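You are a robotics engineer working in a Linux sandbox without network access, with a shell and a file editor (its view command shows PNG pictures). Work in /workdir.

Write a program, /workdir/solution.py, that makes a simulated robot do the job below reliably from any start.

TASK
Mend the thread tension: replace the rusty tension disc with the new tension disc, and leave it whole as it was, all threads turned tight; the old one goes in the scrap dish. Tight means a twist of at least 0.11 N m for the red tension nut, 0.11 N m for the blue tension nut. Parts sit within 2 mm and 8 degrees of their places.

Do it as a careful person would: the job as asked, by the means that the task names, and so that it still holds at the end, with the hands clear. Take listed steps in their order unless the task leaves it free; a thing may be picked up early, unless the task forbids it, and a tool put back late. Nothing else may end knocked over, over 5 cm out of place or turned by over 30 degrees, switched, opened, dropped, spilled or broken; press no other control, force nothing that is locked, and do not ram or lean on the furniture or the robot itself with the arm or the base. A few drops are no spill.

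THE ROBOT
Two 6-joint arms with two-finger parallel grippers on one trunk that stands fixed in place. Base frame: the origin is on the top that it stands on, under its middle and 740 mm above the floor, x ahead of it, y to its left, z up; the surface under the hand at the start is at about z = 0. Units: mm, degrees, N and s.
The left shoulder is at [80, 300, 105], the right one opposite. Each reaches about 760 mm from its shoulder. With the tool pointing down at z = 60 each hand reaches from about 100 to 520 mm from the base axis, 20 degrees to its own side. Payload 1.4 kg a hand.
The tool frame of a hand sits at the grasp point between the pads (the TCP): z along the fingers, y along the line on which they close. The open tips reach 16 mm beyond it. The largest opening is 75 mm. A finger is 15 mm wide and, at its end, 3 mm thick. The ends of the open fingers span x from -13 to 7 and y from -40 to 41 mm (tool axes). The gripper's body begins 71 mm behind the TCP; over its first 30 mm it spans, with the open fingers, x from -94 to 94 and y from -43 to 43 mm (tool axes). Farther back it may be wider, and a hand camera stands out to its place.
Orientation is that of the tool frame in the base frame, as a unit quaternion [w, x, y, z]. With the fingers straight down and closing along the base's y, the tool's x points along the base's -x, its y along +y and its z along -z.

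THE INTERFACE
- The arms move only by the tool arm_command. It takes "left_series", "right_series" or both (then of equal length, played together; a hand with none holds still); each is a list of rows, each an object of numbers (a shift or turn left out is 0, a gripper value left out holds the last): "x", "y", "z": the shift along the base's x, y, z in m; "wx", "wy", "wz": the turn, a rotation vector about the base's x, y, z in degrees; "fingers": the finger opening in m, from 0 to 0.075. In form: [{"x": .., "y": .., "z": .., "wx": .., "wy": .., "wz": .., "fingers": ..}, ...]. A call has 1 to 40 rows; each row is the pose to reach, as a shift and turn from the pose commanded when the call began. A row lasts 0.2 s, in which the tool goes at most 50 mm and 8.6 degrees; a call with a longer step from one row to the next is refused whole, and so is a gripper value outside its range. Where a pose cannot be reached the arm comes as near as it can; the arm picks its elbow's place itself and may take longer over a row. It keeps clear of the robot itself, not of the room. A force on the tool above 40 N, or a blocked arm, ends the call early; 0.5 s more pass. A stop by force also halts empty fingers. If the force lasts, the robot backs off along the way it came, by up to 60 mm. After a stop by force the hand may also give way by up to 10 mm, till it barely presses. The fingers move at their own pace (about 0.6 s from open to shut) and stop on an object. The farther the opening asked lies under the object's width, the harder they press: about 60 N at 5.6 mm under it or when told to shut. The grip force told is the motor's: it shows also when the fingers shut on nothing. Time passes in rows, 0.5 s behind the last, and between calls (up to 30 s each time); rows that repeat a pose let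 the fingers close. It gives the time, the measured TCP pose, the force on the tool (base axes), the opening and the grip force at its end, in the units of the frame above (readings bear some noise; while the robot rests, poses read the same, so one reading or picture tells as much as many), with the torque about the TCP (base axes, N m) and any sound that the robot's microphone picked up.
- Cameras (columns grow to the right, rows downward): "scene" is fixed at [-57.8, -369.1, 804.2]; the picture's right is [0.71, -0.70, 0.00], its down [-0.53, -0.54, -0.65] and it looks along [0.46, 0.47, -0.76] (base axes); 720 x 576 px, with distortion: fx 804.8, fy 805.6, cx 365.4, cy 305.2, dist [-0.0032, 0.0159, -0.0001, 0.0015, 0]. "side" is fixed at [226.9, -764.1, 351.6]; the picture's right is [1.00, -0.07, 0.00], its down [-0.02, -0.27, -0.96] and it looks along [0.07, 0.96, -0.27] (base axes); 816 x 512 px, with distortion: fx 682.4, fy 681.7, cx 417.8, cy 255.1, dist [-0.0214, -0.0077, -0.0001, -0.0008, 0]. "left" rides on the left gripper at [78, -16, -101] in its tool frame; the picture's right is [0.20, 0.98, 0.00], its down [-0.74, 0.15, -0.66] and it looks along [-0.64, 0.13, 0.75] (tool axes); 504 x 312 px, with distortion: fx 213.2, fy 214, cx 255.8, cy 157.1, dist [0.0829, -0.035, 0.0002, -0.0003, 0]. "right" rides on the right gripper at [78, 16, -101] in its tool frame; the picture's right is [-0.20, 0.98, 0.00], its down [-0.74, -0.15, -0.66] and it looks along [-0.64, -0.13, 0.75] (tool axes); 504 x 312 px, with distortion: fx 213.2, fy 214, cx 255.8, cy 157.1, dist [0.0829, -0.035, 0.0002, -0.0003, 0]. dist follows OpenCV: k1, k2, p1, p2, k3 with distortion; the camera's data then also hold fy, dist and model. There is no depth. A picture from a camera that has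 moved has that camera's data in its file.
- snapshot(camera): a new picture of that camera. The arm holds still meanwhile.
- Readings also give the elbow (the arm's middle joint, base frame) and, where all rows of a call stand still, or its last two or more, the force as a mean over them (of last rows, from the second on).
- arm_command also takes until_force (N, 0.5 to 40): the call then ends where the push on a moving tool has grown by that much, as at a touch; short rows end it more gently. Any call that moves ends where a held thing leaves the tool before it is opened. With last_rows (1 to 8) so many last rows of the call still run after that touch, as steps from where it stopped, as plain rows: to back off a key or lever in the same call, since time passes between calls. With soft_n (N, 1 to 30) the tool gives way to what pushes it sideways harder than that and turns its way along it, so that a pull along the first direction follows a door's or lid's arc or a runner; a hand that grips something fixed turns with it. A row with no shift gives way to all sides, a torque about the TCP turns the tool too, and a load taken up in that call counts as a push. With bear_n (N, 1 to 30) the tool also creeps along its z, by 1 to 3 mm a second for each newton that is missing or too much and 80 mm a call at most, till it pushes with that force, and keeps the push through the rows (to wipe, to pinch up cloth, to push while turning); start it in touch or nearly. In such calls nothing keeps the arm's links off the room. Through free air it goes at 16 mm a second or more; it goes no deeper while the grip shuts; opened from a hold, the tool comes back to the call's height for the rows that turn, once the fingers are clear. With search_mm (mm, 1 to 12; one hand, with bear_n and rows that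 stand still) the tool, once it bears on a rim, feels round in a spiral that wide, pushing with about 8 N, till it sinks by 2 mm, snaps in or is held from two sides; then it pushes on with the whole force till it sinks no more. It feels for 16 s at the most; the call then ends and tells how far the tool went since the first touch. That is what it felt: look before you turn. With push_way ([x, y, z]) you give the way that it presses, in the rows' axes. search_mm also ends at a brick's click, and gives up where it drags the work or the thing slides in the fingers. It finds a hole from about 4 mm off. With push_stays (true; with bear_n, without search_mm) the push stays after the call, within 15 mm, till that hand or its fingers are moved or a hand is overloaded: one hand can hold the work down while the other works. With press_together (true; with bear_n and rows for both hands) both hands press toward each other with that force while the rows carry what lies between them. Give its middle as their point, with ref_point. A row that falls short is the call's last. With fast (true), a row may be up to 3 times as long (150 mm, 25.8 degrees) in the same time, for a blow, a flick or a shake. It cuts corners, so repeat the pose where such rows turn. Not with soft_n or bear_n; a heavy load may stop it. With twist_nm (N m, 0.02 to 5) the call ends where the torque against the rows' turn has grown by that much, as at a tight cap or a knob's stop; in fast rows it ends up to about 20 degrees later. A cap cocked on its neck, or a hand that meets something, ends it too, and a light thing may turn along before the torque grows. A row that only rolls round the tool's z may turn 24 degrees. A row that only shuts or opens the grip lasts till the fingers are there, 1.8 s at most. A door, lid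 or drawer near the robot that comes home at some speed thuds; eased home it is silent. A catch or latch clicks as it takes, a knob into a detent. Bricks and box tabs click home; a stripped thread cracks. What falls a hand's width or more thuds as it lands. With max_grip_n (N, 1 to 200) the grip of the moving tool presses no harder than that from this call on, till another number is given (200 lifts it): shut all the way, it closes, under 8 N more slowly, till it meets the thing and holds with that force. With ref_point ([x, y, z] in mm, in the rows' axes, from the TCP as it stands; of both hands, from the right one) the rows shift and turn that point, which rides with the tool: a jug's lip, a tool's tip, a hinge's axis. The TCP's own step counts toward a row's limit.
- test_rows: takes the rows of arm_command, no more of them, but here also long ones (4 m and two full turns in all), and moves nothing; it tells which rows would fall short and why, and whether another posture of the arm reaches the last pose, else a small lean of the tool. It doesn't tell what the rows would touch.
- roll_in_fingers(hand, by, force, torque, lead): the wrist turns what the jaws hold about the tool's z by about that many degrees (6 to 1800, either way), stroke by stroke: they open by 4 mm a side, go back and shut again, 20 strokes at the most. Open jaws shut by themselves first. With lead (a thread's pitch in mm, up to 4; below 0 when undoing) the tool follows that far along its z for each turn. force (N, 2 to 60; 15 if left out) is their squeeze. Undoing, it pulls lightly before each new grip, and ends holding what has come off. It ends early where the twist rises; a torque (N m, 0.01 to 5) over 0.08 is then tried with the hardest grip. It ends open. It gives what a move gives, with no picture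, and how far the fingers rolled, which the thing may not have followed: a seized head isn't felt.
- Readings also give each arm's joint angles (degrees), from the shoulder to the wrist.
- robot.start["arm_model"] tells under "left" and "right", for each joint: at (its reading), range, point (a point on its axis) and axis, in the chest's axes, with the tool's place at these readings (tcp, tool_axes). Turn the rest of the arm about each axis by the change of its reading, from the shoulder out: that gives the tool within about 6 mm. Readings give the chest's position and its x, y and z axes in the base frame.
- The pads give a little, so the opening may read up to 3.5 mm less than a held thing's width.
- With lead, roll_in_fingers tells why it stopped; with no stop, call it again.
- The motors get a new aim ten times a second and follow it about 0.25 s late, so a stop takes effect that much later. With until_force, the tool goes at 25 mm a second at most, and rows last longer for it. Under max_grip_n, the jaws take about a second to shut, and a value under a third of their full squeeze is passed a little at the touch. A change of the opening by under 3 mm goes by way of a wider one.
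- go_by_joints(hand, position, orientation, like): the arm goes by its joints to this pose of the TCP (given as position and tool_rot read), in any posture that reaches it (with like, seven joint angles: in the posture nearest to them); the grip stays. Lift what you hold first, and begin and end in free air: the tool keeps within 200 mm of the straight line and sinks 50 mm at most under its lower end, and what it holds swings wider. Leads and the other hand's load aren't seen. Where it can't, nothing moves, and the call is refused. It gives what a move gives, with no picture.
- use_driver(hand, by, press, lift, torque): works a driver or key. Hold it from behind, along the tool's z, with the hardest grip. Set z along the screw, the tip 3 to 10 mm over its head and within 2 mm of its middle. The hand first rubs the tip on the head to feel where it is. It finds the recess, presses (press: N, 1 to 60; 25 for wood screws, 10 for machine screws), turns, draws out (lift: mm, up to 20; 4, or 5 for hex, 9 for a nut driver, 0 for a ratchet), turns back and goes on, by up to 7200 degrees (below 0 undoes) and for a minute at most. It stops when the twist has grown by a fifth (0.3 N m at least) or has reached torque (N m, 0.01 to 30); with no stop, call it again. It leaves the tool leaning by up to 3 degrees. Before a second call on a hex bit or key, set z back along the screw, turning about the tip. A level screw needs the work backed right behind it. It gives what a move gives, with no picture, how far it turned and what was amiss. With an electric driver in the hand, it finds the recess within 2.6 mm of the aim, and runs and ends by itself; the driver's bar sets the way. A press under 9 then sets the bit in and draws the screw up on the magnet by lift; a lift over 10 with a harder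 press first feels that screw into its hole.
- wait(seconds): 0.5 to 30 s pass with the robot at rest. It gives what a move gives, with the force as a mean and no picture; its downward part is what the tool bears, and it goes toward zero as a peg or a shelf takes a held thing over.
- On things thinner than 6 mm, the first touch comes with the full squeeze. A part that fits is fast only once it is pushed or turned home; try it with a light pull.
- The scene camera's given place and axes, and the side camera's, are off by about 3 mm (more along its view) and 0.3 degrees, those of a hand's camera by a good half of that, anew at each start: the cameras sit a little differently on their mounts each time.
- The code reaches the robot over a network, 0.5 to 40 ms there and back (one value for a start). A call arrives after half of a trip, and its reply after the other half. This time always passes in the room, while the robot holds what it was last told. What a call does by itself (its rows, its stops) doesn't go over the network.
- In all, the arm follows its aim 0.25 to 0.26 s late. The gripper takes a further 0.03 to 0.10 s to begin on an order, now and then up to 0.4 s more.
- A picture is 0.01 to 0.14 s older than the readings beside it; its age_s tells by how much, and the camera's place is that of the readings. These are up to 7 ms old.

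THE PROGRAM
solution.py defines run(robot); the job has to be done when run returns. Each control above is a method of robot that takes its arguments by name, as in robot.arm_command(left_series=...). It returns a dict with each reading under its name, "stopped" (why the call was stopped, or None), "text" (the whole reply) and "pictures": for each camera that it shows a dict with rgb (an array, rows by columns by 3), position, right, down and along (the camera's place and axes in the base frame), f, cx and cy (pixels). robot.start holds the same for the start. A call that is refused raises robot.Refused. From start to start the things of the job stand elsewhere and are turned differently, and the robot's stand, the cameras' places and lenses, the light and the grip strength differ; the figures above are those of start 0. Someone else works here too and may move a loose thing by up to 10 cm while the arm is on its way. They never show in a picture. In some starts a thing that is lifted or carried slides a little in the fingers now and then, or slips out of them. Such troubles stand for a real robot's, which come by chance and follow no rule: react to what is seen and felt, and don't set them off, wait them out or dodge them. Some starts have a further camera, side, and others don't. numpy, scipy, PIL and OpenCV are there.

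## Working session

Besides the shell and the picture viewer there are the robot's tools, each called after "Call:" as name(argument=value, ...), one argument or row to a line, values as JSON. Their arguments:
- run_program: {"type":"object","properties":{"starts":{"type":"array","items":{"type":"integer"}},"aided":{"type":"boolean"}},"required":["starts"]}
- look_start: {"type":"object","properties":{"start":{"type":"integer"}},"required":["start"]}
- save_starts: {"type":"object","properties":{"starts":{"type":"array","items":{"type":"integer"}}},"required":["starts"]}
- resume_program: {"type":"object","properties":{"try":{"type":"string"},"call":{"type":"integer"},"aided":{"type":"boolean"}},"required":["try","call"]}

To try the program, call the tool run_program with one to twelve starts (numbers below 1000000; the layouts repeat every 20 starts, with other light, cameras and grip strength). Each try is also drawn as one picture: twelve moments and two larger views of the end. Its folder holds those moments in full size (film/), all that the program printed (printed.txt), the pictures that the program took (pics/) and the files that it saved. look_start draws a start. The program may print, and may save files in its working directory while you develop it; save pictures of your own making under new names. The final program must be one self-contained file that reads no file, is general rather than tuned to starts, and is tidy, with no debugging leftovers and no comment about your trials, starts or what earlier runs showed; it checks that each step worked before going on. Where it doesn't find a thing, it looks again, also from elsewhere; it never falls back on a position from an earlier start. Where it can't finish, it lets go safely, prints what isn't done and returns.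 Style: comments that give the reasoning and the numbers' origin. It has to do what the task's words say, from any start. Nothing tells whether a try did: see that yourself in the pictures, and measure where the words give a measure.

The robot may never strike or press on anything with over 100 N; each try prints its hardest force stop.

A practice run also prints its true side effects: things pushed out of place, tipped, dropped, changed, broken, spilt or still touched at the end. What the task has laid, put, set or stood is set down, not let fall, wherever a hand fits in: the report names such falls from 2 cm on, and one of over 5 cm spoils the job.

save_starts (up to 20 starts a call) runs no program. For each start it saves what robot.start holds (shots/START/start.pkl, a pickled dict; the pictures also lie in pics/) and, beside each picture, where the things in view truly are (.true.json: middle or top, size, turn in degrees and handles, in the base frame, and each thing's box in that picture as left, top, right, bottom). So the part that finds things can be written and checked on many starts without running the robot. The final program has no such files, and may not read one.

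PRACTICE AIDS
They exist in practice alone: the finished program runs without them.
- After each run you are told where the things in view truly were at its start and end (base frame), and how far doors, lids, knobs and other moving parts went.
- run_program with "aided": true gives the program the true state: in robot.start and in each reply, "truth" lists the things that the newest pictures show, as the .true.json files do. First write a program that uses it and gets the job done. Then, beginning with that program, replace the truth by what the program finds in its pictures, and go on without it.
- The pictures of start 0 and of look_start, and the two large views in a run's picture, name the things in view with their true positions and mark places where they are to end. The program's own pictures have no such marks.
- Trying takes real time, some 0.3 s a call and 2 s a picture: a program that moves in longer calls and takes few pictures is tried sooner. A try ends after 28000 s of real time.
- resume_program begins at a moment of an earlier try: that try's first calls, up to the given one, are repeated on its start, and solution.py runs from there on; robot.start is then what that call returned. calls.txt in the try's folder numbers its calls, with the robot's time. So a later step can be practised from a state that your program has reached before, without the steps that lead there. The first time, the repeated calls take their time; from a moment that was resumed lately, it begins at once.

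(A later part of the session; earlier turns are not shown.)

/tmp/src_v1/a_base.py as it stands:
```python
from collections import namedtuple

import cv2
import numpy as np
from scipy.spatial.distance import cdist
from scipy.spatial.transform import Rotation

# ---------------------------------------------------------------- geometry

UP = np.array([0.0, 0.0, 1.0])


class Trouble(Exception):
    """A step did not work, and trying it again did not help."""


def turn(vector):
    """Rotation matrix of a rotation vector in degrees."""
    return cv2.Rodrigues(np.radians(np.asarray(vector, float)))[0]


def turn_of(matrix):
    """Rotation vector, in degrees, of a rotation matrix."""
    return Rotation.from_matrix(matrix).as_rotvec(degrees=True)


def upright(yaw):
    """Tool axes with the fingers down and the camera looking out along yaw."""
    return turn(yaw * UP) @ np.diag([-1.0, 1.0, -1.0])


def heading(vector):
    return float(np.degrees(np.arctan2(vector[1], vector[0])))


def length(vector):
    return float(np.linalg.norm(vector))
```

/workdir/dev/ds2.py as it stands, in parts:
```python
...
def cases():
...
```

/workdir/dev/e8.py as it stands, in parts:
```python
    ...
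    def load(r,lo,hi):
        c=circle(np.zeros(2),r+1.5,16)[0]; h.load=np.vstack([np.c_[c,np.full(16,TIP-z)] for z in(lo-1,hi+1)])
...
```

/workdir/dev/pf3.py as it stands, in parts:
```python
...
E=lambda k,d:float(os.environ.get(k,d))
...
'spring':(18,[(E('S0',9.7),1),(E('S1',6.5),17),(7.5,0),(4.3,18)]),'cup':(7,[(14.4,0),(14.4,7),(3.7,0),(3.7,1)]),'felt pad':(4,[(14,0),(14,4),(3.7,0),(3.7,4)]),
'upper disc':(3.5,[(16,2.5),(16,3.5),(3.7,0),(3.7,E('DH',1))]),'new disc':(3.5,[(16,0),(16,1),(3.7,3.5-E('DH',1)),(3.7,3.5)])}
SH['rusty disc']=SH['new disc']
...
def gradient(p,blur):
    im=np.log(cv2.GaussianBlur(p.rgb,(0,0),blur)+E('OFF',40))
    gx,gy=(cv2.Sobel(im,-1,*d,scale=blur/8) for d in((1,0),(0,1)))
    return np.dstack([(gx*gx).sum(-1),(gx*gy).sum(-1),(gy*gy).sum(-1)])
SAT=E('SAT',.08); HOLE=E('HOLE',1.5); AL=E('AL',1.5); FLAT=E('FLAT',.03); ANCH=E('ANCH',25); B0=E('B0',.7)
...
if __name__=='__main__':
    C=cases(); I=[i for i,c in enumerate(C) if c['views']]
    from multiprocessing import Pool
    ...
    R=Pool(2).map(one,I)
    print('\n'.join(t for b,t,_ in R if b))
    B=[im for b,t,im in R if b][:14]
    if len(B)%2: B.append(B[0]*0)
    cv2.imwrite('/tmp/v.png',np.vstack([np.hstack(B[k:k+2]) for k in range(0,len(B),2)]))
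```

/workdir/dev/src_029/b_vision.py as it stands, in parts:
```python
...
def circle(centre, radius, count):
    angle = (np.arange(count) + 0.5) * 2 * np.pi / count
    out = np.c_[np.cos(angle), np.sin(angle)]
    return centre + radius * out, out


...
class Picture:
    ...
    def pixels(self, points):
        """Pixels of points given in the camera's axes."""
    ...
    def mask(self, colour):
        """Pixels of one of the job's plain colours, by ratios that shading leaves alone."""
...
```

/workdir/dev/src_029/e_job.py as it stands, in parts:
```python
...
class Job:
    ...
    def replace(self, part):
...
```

```bash
cd /workdir && DH=3.5 OMP_NUM_THREADS=1 python3 dev/pf3.py 2>&1 | grep -v Warn; cat > /tmp/m.py <<'EOF'
import sys; sys.path.insert(0,'dev'); from pf3 import *
C=cases(); rows=[]
for i in (5,21,29,53,55,39,7,15,31,22,3,19):
    c=C[i]; ims=[]
    for p in [c['views'][k] for k in (1,3)]:
        eye,R=p.frames['tray']; m=p.pixels((c['own']-eye)@R).round().astype(int)
        im=cv2.copyMakeBorder(p.data['rgb'][...,::-1].copy(),200,200,200,200,0)[200+m[1]-24:200+m[1]+24,200+m[0]-24:200+m[0]+24]
        ims.append(cv2.resize(im,None,fx=4,fy=4,interpolation=cv2.INTER_CUBIC))
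    im=np.hstack(ims); cv2.putText(im,f"{c['name']} {c['true']['tilt']}",(2,14),0,.5,(0,255,255),1); rows.append(im)
cv2.imwrite('/tmp/v.png',np.vstack([np.hstack(rows[k:k+4]) for k in (0,4,8)]))
EOF
python3 /tmp/m.py
```

```text
18 spring err [ 4.  6. -1.] tilt 100 true 180 s 0.41 other 0.00 ok 4
26 spring err [-0. -5. -0.] tilt 168 true 180 s 0.25 other 0.00 ok 1
40 red nut err [ 4. -4. -1.] tilt 93 true 90 s 0.43 other 0.00 ok 0
50 spring err [ 1. -3.  6.] tilt 70 true 101 s 0.32 other 0.30 ok 1
```

View /tmp/v.png

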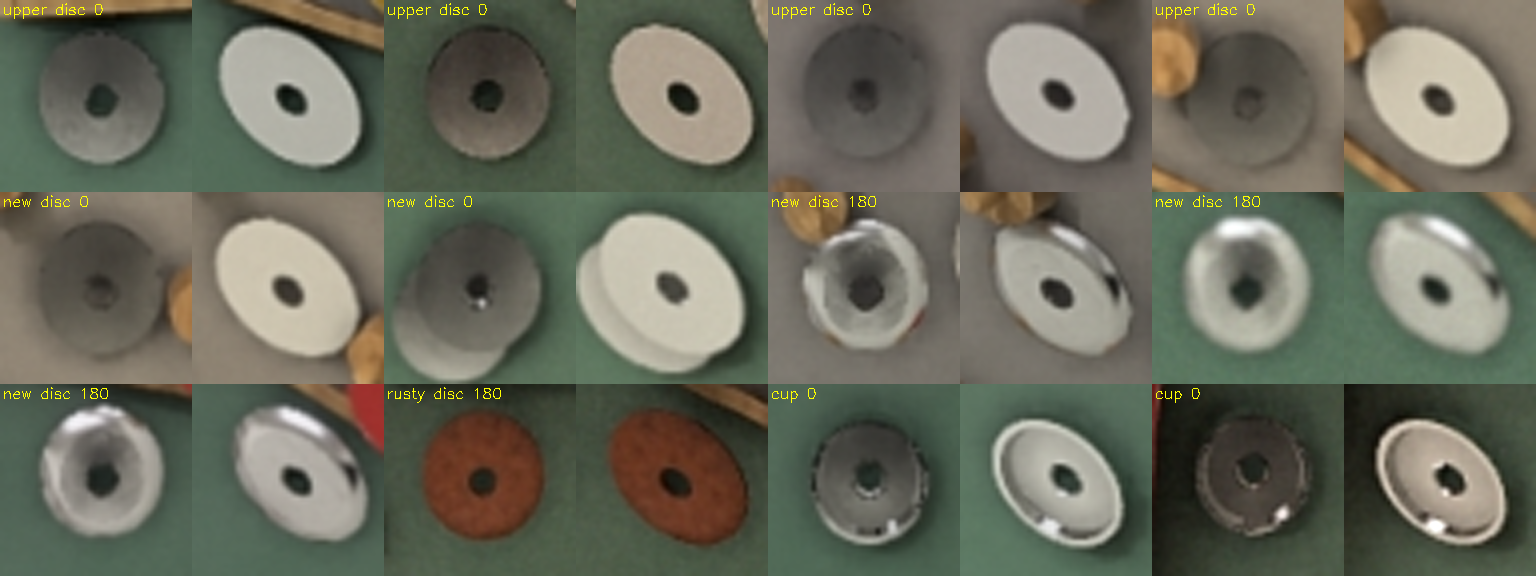

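```bash
cd /workdir && sed -i "s/E('DH',1)/E('DH',3.5)/g; s/I=\[i for i,c in enumerate(C) if c\['views'\]\]/I=[i for i,c in enumerate(C) if c['views'] and os.environ.get('ONLY','') in c['name']]/; s/for b,t,_ in R if b))/for b,t,_ in R if b or 'ONLY' in os.environ))/; s/if b\]\[:14\]/if b or 'ONLY' in os.environ][:14]/" dev/pf3.py; export OMP_NUM_THREADS=1; ONLY=nut python3 dev/pf3.py 2>&1 | grep -v Warn;  ONLY=disc python3 dev/pf3.py 2>&1 | grep -v Warn | awk '{print $(NF-4),$(NF-2)}' | tr '\n' '|'; echo; for v in "B0=1.2" "B0=1.2 HOLE=0.3" "HOLE=0.3 AL=1"; do echo $v; env $v ONLY=spring python3 dev/pf3.py 2>&1 | grep -v Warn; done
```

```text
0 red nut err [-0. -1. -1.] tilt 0 true 0 s 0.54 other 0.00 ok 4
8 red nut err [-0.  2. -1.] tilt 0 true 0 s 0.51 other 0.00 ok 4
16 red nut err [ 1.  1. -1.] tilt 90 true 90 s 0.37 other 0.37 ok 4
24 red nut err [-1. -1. -1.] tilt 0 true 0 s 0.50 other 0.00 ok 4
32 red nut err [ 2. -1. -2.] tilt 0 true 0 s 0.54 other 0.00 ok 3
40 red nut err [ 4. -4. -1.] tilt 93 true 90 s 0.43 other 0.00 ok 0
48 red nut err [ 0. -0. -1.] tilt 0 true 0 s 0.49 other 0.00 ok 4
0.71 0.00|0.53 0.00|0.51 0.50|0.64 0.00|0.68 0.00|0.50 0.50|0.66 0.00|0.65 0.00|0.57 0.00|0.69 0.00|0.65 0.00|0.51 0.00|0.57 0.00|0.65 0.00|0.59 0.00|0.62 0.00|
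B0=1.2
10 spring err [ 1. -1.  2.] tilt 96 true 101 s 0.34 other 0.34 ok 3
18 spring err [ 4.  7. -1.] tilt 100 true 180 s 0.45 other 0.00 ok 4
26 spring err [-4.  4.  2.] tilt 109 true 180 s 0.32 other 0.00 ok 1
34 spring err [ 3. -2.  0.] tilt 113 true 101 s 0.39 other 0.00 ok 1
42 spring err [2. 1. 0.] tilt 113 true 101 s 0.44 other 0.42 ok 4
50 spring err [ 2. -2.  3.] tilt 69 true 101 s 0.41 other 0.40 ok 1
B0=1.2 HOLE=0.3
10 spring err [ 1. -0.  0.] tilt 98 true 101 s 0.37 other 0.32 ok 3
18 spring err [3. 1. 7.] tilt 100 true 180 s 0.39 other 0.00 ok 4
26 spring err [-2. -5. -0.] tilt 169 true 180 s 0.32 other 0.31 ok 1
34 spring err [ 3. -2.  0.] tilt 113 true 101 s 0.35 other 0.00 ok 1
42 spring err [ 2. -1.  2.] tilt 99 true 101 s 0.39 other 0.36 ok 4
50 spring err [ 0. -2.  1.] tilt 93 true 101 s 0.40 other 0.37 ok 1
HOLE=0.3 AL=1
10 spring err [ 1. -0. -0.] tilt 97 true 101 s 0.38 other 0.31 ok 3
18 spring err [2. 1. 6.] tilt 104 true 180 s 0.40 other 0.00 ok 4
26 spring err [-2. -4. -0.] tilt 171 true 180 s 0.32 other 0.00 ok 1
34 spring err [ 2. -2.  0.] tilt 113 true 101 s 0.33 other 0.31 ok 1
42 spring err [ 2. -1.  1.] tilt 99 true 101 s 0.40 other 0.38 ok 4
50 spring err [ 1. -2.  0.] tilt 93 true 101 s 0.37 other 0.35 ok 1
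```

View /tmp/v.png

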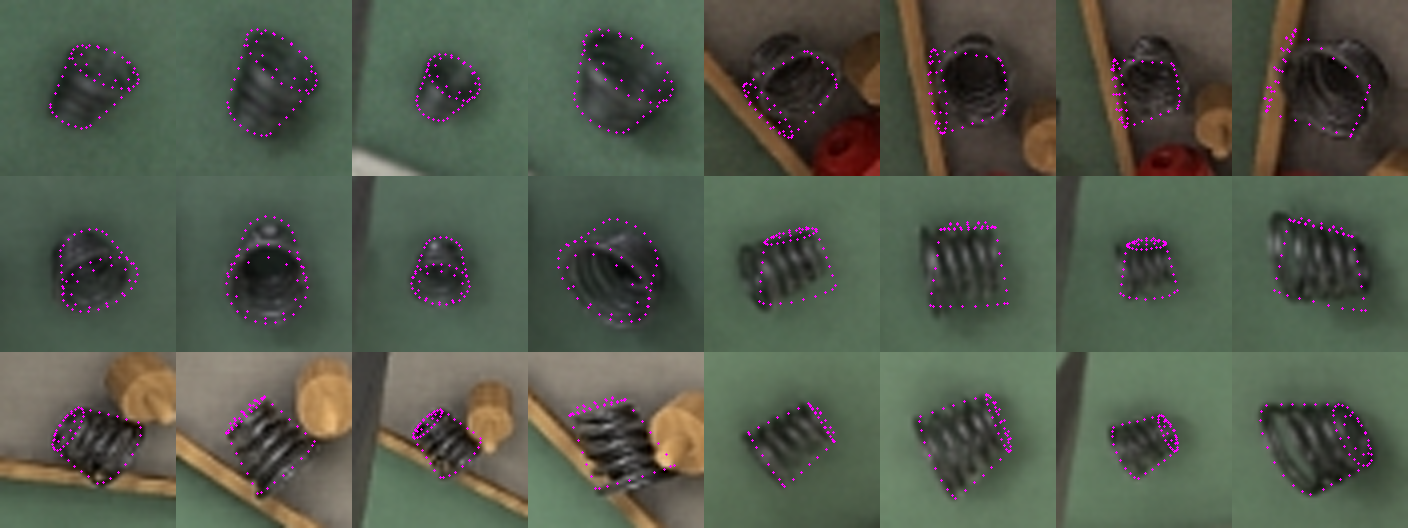

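```bash
cd /workdir && python3 - <<'EOF'
s=open('dev/pf3.py').read()
s=s.replace("""    gx,gy=(cv2""","""    im=im+E('CH',0)*(im-im.mean(-1,keepdims=True))
    gx,gy=(cv2""")
s=s.replace("""    return np.dstack([(gx*gx).sum(-1),(gx*gy).sum(-1),(gy*gy).sum(-1)])""","""    r,g,b=np.moveaxis(cv2.GaussianBlur(p.rgb,(0,0),.8),-1,0)+5
    wood=cv2.dilate(p.mask('wood')*(r<2.8*b),None)
    return np.dstack([(gx*gx).sum(-1),(gx*gy).sum(-1),(gy*gy).sum(-1)])*(1-E('WOOD',0)*wood)[...,None].astype(np.float32)""")
open('dev/pf3.py','w').write(s)
EOF
export OMP_NUM_THREADS=1;for v in "CH=2 HOLE=1" "CH=2 HOLE=1 WOOD=.9" "CH=4 HOLE=1 WOOD=.95 SAT=.12"; do echo $v; env $v python3 dev/pf3.py 2>&1 | grep -v Warn; done; CH=2 HOLE=1 WOOD=.9 ONLY=spring python3 dev/pf3.py 2>&1 | grep -v Warn
```

```text
CH=2 HOLE=1
8 red nut err [-1.  3. -1.] tilt 25 true 0 s 0.71 other 0.71 ok 4
16 red nut err [ 1.  4. -3.] tilt 33 true 90 s 0.55 other 0.55 ok 4
18 spring err [ 1. -2. 12.] tilt 100 true 180 s 0.42 other 0.00 ok 4
26 spring err [-2. -4. -1.] tilt 180 true 180 s 0.26 other 0.00 ok 1
33 washer err [ 1. -0. -2.] tilt 0 true 20 s 0.73 other 0.00 ok 4
40 red nut err [ 3. -4. -1.] tilt 94 true 90 s 0.60 other 0.59 ok 0
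42 spring err [4. 4. 1.] tilt 125 true 101 s 0.40 other 0.00 ok 4
48 red nut err [-1.  2. -0.] tilt 27 true 0 s 0.67 other 0.00 ok 4
CH=2 HOLE=1 WOOD=.9
0 red nut err [-1. -0.  1.] tilt 165 true 0 s 0.71 other 0.70 ok 4
8 red nut err [-1.  3. -1.] tilt 21 true 0 s 0.71 other 0.71 ok 4
16 red nut err [-0.  2.  0.] tilt 135 true 90 s 0.51 other 0.50 ok 4
18 spring err [ 2. 14.  3.] tilt 51 true 180 s 0.30 other 0.30 ok 4
26 spring err [-2. -4. -1.] tilt 180 true 180 s 0.26 other 0.00 ok 1
40 red nut err [ 3. -4. -1.] tilt 94 true 90 s 0.60 other 0.59 ok 0
42 spring err [4. 4. 1.] tilt 126 true 101 s 0.33 other 0.00 ok 4
48 red nut err [-1.  2.  0.] tilt 26 true 0 s 0.67 other 0.66 ok 4
CH=4 HOLE=1 WOOD=.95 SAT=.12
0 red nut err [-0. -0.  1.] tilt 167 true 0 s 0.71 other 0.70 ok 4
8 red nut err [-1.  3. -1.] tilt 21 true 0 s 0.71 other 0.71 ok 4
16 red nut err [-0.  1.  0.] tilt 137 true 90 s 0.52 other 0.52 ok 4
18 spring err [ 0. 14.  3.] tilt 51 true 180 s 0.31 other 0.30 ok 4
22 rusty disc err [-1. -3.  3.] tilt 172 true 0 s 0.39 other 0.39 ok 4
26 spring err [-2. -4. -1.] tilt 180 true 180 s 0.24 other 0.00 ok 1
30 rusty disc err [-3. -3.  3.] tilt 13 true 0 s 0.45 other 0.45 ok 4
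32 red nut err [ 2. -0.  0.] tilt 168 true 0 s 0.70 other 0.68 ok 3
33 washer err [1. 0. 1.] tilt 38 true 20 s 0.49 other 0.49 ok 4
40 red nut err [ 3. -4. -0.] tilt 95 true 90 s 0.61 other 0.60 ok 0
42 spring err [4. 5. 1.] tilt 126 true 101 s 0.31 other 0.00 ok 4
48 red nut err [-1.  2. -0.] tilt 27 true 0 s 0.67 other 0.00 ok 4
10 spring err [ 1. -1.  1.] tilt 98 true 101 s 0.29 other 0.26 ok 3
18 spring err [ 2. 14.  3.] tilt 51 true 180 s 0.30 other 0.30 ok 4
26 spring err [-2. -4. -1.] tilt 180 true 180 s 0.26 other 0.00 ok 1
34 spring err [ 3. -2.  0.] tilt 113 true 101 s 0.29 other 0.28 ok 1
42 spring err [4. 4. 1.] tilt 126 true 101 s 0.33 other 0.00 ok 4
50 spring err [ 0. -2.  0.] tilt 92 true 101 s 0.33 other 0.31 ok 1
```

View /tmp/v.png

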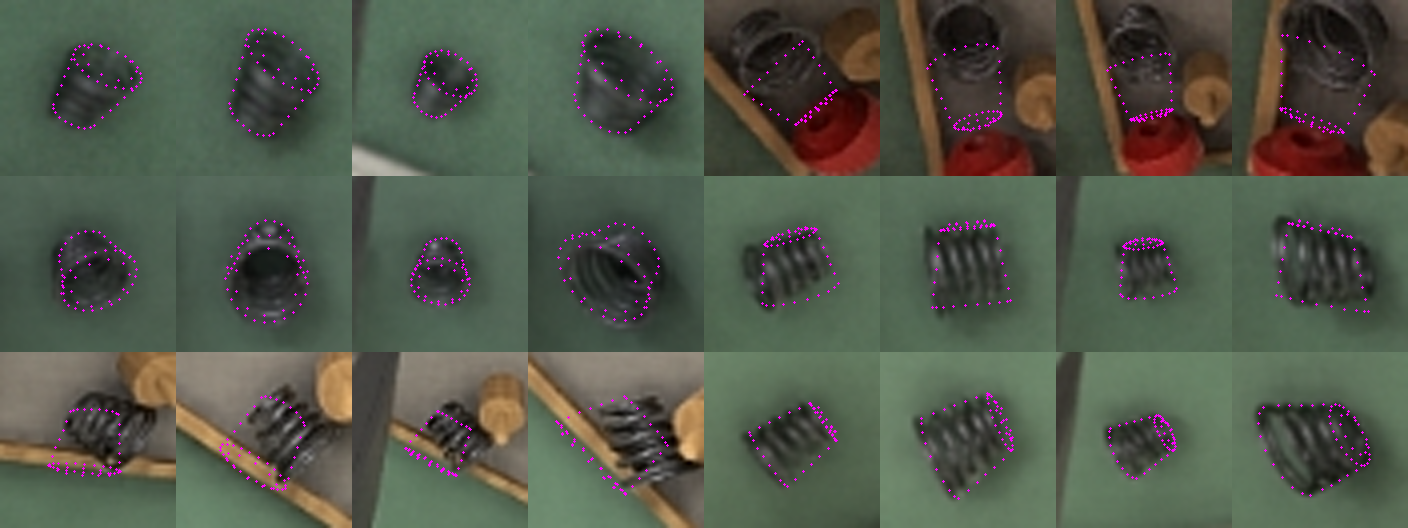

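```bash
cd /workdir && python3 - <<'EOF'
import cv2,json,numpy as np,sys
sys.path.insert(0,'dev')
im=cv2.imread('start0/pics/000_side.png'); d=json.load(open('start0/pics/000_side.json'))
eye=np.array(d['position']); R=np.array([d['right'],d['down'],d['along']]).T
def px(p):
    q=(np.array(p)-eye)@R; return np.array([d['cx']+d['f']*q[0]/q[2],d['cy']+d['f']*q[1]/q[2]])
tcp=np.array([396.6,-295.7,124]); 
sc=2; c=px(tcp+[0,0,70]).astype(int); x0,y0=max(c[0]-220,0),max(c[1]-170,0)
crop=cv2.resize(im[y0:y0+340,x0:x0+400],None,fx=sc,fy=sc,interpolation=cv2.INTER_CUBIC)
for x,z in ((0,15),(-29,-12),(-50,-42),(-94,-71),(94,-71),(78,-102),(94,-88),(108,-105)):
    q=(px(tcp+[-x,0,-z])-[x0,y0])*sc; cv2.circle(crop,tuple(q.astype(int)),3,(0,255,255),-1); cv2.putText(crop,f'{x},{z}',tuple(q.astype(int)+4),0,.45,(0,255,255),1)
cv2.imwrite('/tmp/v.png',crop)
EOF
```

```text
(no output)
```

View /tmp/v.png

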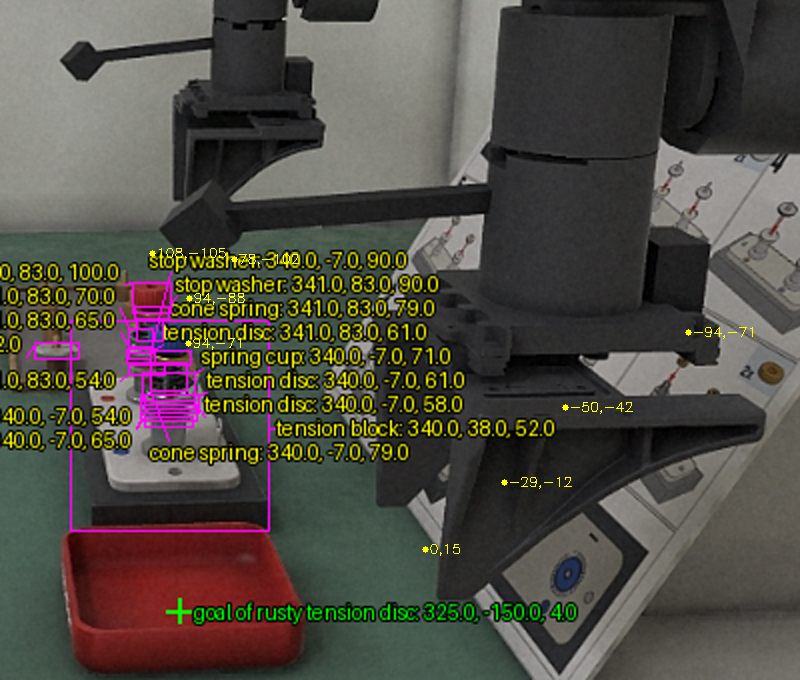

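```bash
cd /workdir; wc -l src/*.py dev/*.py; cat src/a_base.py src/c_arm.py
```

```text
    50 src/a_base.py
   359 src/b_vision.py
   140 src/c_arm.py
   213 src/d_hand.py
   434 src/e_job.py
    27 dev/arm0.py
    53 dev/ba.py
    32 dev/base.py
    58 dev/bk.py
    78 dev/dbg.py
    96 dev/dbg2.py
    50 dev/drop.py
    43 dev/drop2.py
    13 dev/dropset.py
    20 dev/ds2.py
     8 dev/e1.py
    34 dev/e10.py
    22 dev/e11.py
    20 dev/e12.py
    15 dev/e2.py
    30 dev/e3.py
    33 dev/e4.py
    13 dev/e5.py
    25 dev/e6.py
    20 dev/e7.py
    25 dev/e8.py
    23 dev/e9.py
    58 dev/fing.py
    27 dev/fitstat.py
    13 dev/goon.py
    22 dev/gp.py
    38 dev/inhand.py
    26 dev/kin.py
     7 dev/mkres.py
    49 dev/mock.py
    13 dev/mont.py
     9 dev/montb.py
    83 dev/pf.py
    94 dev/pf2.py
   111 dev/pf3.py
    27 dev/share.py
    15 dev/slides.py
    10 dev/smoke.py
  1196 dev/solution_029.py
    18 dev/t1.py
    36 dev/traystat.py
    21 dev/util.py
   120 dev/vis0.py
  3927 total
"""Replace the rusty tension disc on the red post, and leave both nuts tight.

The left hand does the job alone. It undoes the red nut, lays the nut and the
five parts under it on the tray, sets the rusty disc in the scrap dish, builds
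the stack up again on the new disc, and tightens both nuts.

The holes leave 0.6 mm of play, while the arm's readings are millimetres and
degrees off. So the hand's camera is fitted to the outlines of the block and the
tray at every stop, and a Kalman filter learns the arm's errors from the fits.
Units are mm, degrees and N.
"""
from collections import namedtuple
from functools import partial

import cv2
import numpy as np
from scipy.spatial.distance import cdist
from scipy.spatial.transform import Rotation

# ---------------------------------------------------------------- geometry

UP = np.array([0.0, 0.0, 1.0])


class Trouble(Exception):
    """A step did not work, and trying it again did not help."""


def turn(vector):
    """Rotation matrix of a rotation vector in degrees."""
    return cv2.Rodrigues(np.radians(np.asarray(vector, float)))[0]


def turn_of(matrix):
    """Rotation vector, in degrees, of a rotation matrix."""
    return Rotation.from_matrix(matrix).as_rotvec(degrees=True)


def upright(yaw):
    """Tool axes with the fingers down and the camera looking out along yaw."""
    return turn(yaw * UP) @ np.diag([-1.0, 1.0, -1.0])


def heading(vector):
    return float(np.degrees(np.arctan2(vector[1], vector[0])))


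def length(vector):
    return float(np.linalg.norm(vector))


# ---------------------------------------------------------------- the arm, as its motors read it

# Half the width of each joint's friction band in degrees, from stepping it to and fro.
FRICTION = np.array([0.3, 0.7, 0.5, 0.45, 0.3, 0.4])
# A dying shake, in friction bands, leaves every joint in the middle of its band.
SHAKE = (2.4, -2.1, 1.8, -1.5, 1.2, -0.9, 0.6, -0.3, 0)


class Arm:
    """Kinematics and rows of one arm."""

    def __init__(self, robot, side):
        self.robot, self.side = robot, side
        model = robot.start["arm_model"][side]
        self.real = [i for i, (low, high) in enumerate(model["range"]) if high > low]
        chest, axes = np.array(robot.start["chest position"]), np.array(robot.start["chest axes"])
        self.home = np.array(model["at"])[self.real]
        self.limits = np.array(model["range"])[self.real]
        self.points = np.array(model["point"])[self.real] @ axes + chest
        self.axes = np.array(model["axis"])[self.real] @ axes
        self.axes /= np.linalg.norm(self.axes, axis=1)[:, None]
        self.home_pose = (np.array(model["tcp"]) @ axes + chest,
                          Rotation.from_matrix(axes.T @ np.array(model["tool_axes"]).T).as_matrix())
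        self.take(robot.start)
        self.aim = self.joints.copy()          # where the arm is meant to be
        self.command = self.joints.copy()      # what it is told, to get it there
        self.way = np.zeros(6)                 # which way each joint went last, -1 to 1
        self.stops = []                        # (joints, way, command - joints) in free air
        self.in_step = True                    # whether the command is known

    def forward(self, joints):
        """TCP, tool axes, and the Jacobian (mm and degrees per degree)."""
        rotation, shift, points, axes = np.eye(3), np.zeros(3), [], []
        for point, axis, angle in zip(self.points, self.axes, joints - self.home):
            points.append(rotation @ point + shift)
            axes.append(rotation @ axis)
            step = turn(axis * angle)
            shift = shift + rotation @ (point - step @ point)
            rotation = rotation @ step
        tcp, axes = rotation @ self.home_pose[0] + shift, np.array(axes)
        jacobian = np.vstack([np.radians(np.cross(axes, tcp - np.array(points))).T, axes.T])
        return tcp, rotation @ self.home_pose[1], jacobian

    def inverse(self, tcp, tool, near):
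        """Joint angles for a pose, or None if it is too far away."""
        joints = np.array(near, float)
        for _ in range(50):
            place, axes, jacobian = self.forward(joints)
            error = np.r_[tcp - place, turn_of(tool @ axes.T)]
            if np.abs(error).max() < 0.005:
                return joints
            step = np.linalg.solve(jacobian.T @ jacobian + 1e-4 * np.eye(6), jacobian.T @ error)
            joints += step * min(1, 15 / np.abs(step).max())
        return None

    def take(self, reply):
        """Keep a reply's readings. The TCP reads finer than the joints, so they come from it."""
        self.reply = reply
        w, x, y, z = reply[self.side + "_tool_rot"]
        coarse = np.array(reply[self.side + "_joint angles"])[self.real]
        place, axes, jacobian = self.forward(coarse)
        error = np.r_[reply[self.side + "_position"] - place,
                      turn_of(Rotation.from_quat([x, y, z, w]).as_matrix() @ axes.T)]
        self.joints = coarse + np.linalg.solve(jacobian.T @ jacobian + 1e-3 * np.eye(6), jacobian.T @ error)
        self.opening = reply[self.side + "_opening"]
        self.grip = reply[self.side + "_finger_force"]
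        self.force = np.array(reply[self.side + "_wrist_force"])

    def leads(self, postures, ways):
        """How far the command must lie beyond each posture: the sag, and the friction the way each
        joint goes. Both change smoothly with posture, so they are regressed on the stops so far."""
        leads = ways * FRICTION
        if self.stops:
            at, went, lead = map(np.array, zip(*self.stops[-150:]))
            near = np.exp(-cdist(np.vstack([at, postures]), at, "sqeuclidean") / (2 * 50 ** 2))
            for joint in range(6):
                # Spreads in degrees: sag 0.5 + 0.6 by posture, friction 0.2 + 0.1, a stop's own 0.1 to 0.16.
                both = np.outer(np.r_[went[:, joint], ways[:, joint]], went[:, joint])
                kernel = 0.5 ** 2 + 0.6 ** 2 * near + both * (0.2 ** 2 + 0.1 ** 2 * near)
                scatter = np.diag((0.1 + 0.06 * np.abs(went[:, joint])) ** 2)
                leads[:, joint] += kernel[len(at):] @ np.linalg.solve(
                    kernel[:len(at)] + scatter, lead[:, joint] - went[:, joint] * FRICTION[joint])
        return leads

    def split(self, commands, scale):
        """Put in more rows where a step comes near a row's limits of 50 mm and 8.6 degrees."""
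        rows = [self.command]
        for command in commands:
            (first, first_axes, _), (last, last_axes, _) = self.forward(rows[-1]), self.forward(command)
            size = max(length(last - first) / 44, length(turn_of(last_axes @ first_axes.T)) / 7.8) / scale
            rows += list(np.linspace(rows[-1], command, int(size) + 2)[1:])
        return rows[1:]

    def play(self, path, opening=None, shake=(), free=True, **options):
        """Go through joint angles, one set a row, then shake. False if a call ended early.

        With free, the move ends in free air, so that where it ends tells about sag and friction.
        """
        ways = [self.way]
        for before, joints in zip([self.aim] + path, path):
            ways.append(np.clip(ways[-1] + 8 * (joints - before), -1, 1))
        postures = np.array(path + path[-1:] * len(shake))
        ways = np.array(ways[1:] + [np.zeros(6)] * len(shake))
        commands = postures + self.leads(postures, ways)
        commands[len(path):] += np.outer(shake, FRICTION)
        commands = self.split(commands, 3 if options.get("fast") else 1)
        for first in range(0, len(commands), 40):
            origin, origin_axes, _ = self.forward(self.command)
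            rows = []
            for command in commands[first:first + 40]:
                tcp, axes, _ = self.forward(command)
                values = np.r_[(tcp - origin) / 1000, turn_of(axes @ origin_axes.T)]
                rows.append(dict(zip(("x", "y", "z", "wx", "wy", "wz"), map(float, values))))
                if opening is not None:
                    rows[-1]["fingers"] = float(opening) / 1000
            self.take(self.robot.arm_command(**{self.side + "_series": rows}, **options))
            if self.reply["stopped"] or any("out of reach" in key for key in self.reply):
                self.way, self.in_step = np.zeros(6), False
                self.reckon_command()
                return False
            self.command = command
        self.aim, self.way = postures[-1], ways[-1]
        if free and self.in_step:
            self.stops.append((self.joints, self.way, self.command - self.joints))
        elif free:
            self.reckon_command()
            self.in_step = len(shake) > 0
        return True

    def reckon_command(self):
        """After a stop the robot has changed the command by itself: reckon it from the readings."""
        self.aim = self.joints.copy()
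        self.command = self.aim + self.leads(self.aim[None], self.way[None])[0]

    def swing(self, joints, **options):
        """Turn all joints evenly to these angles, 3 degrees a row (under 35 mm at full stretch)."""
        count = int(np.abs(joints - self.aim).max() / 3) + 1
        return self.play(list(np.linspace(self.aim, joints, count + 1)[1:]), **options)
```

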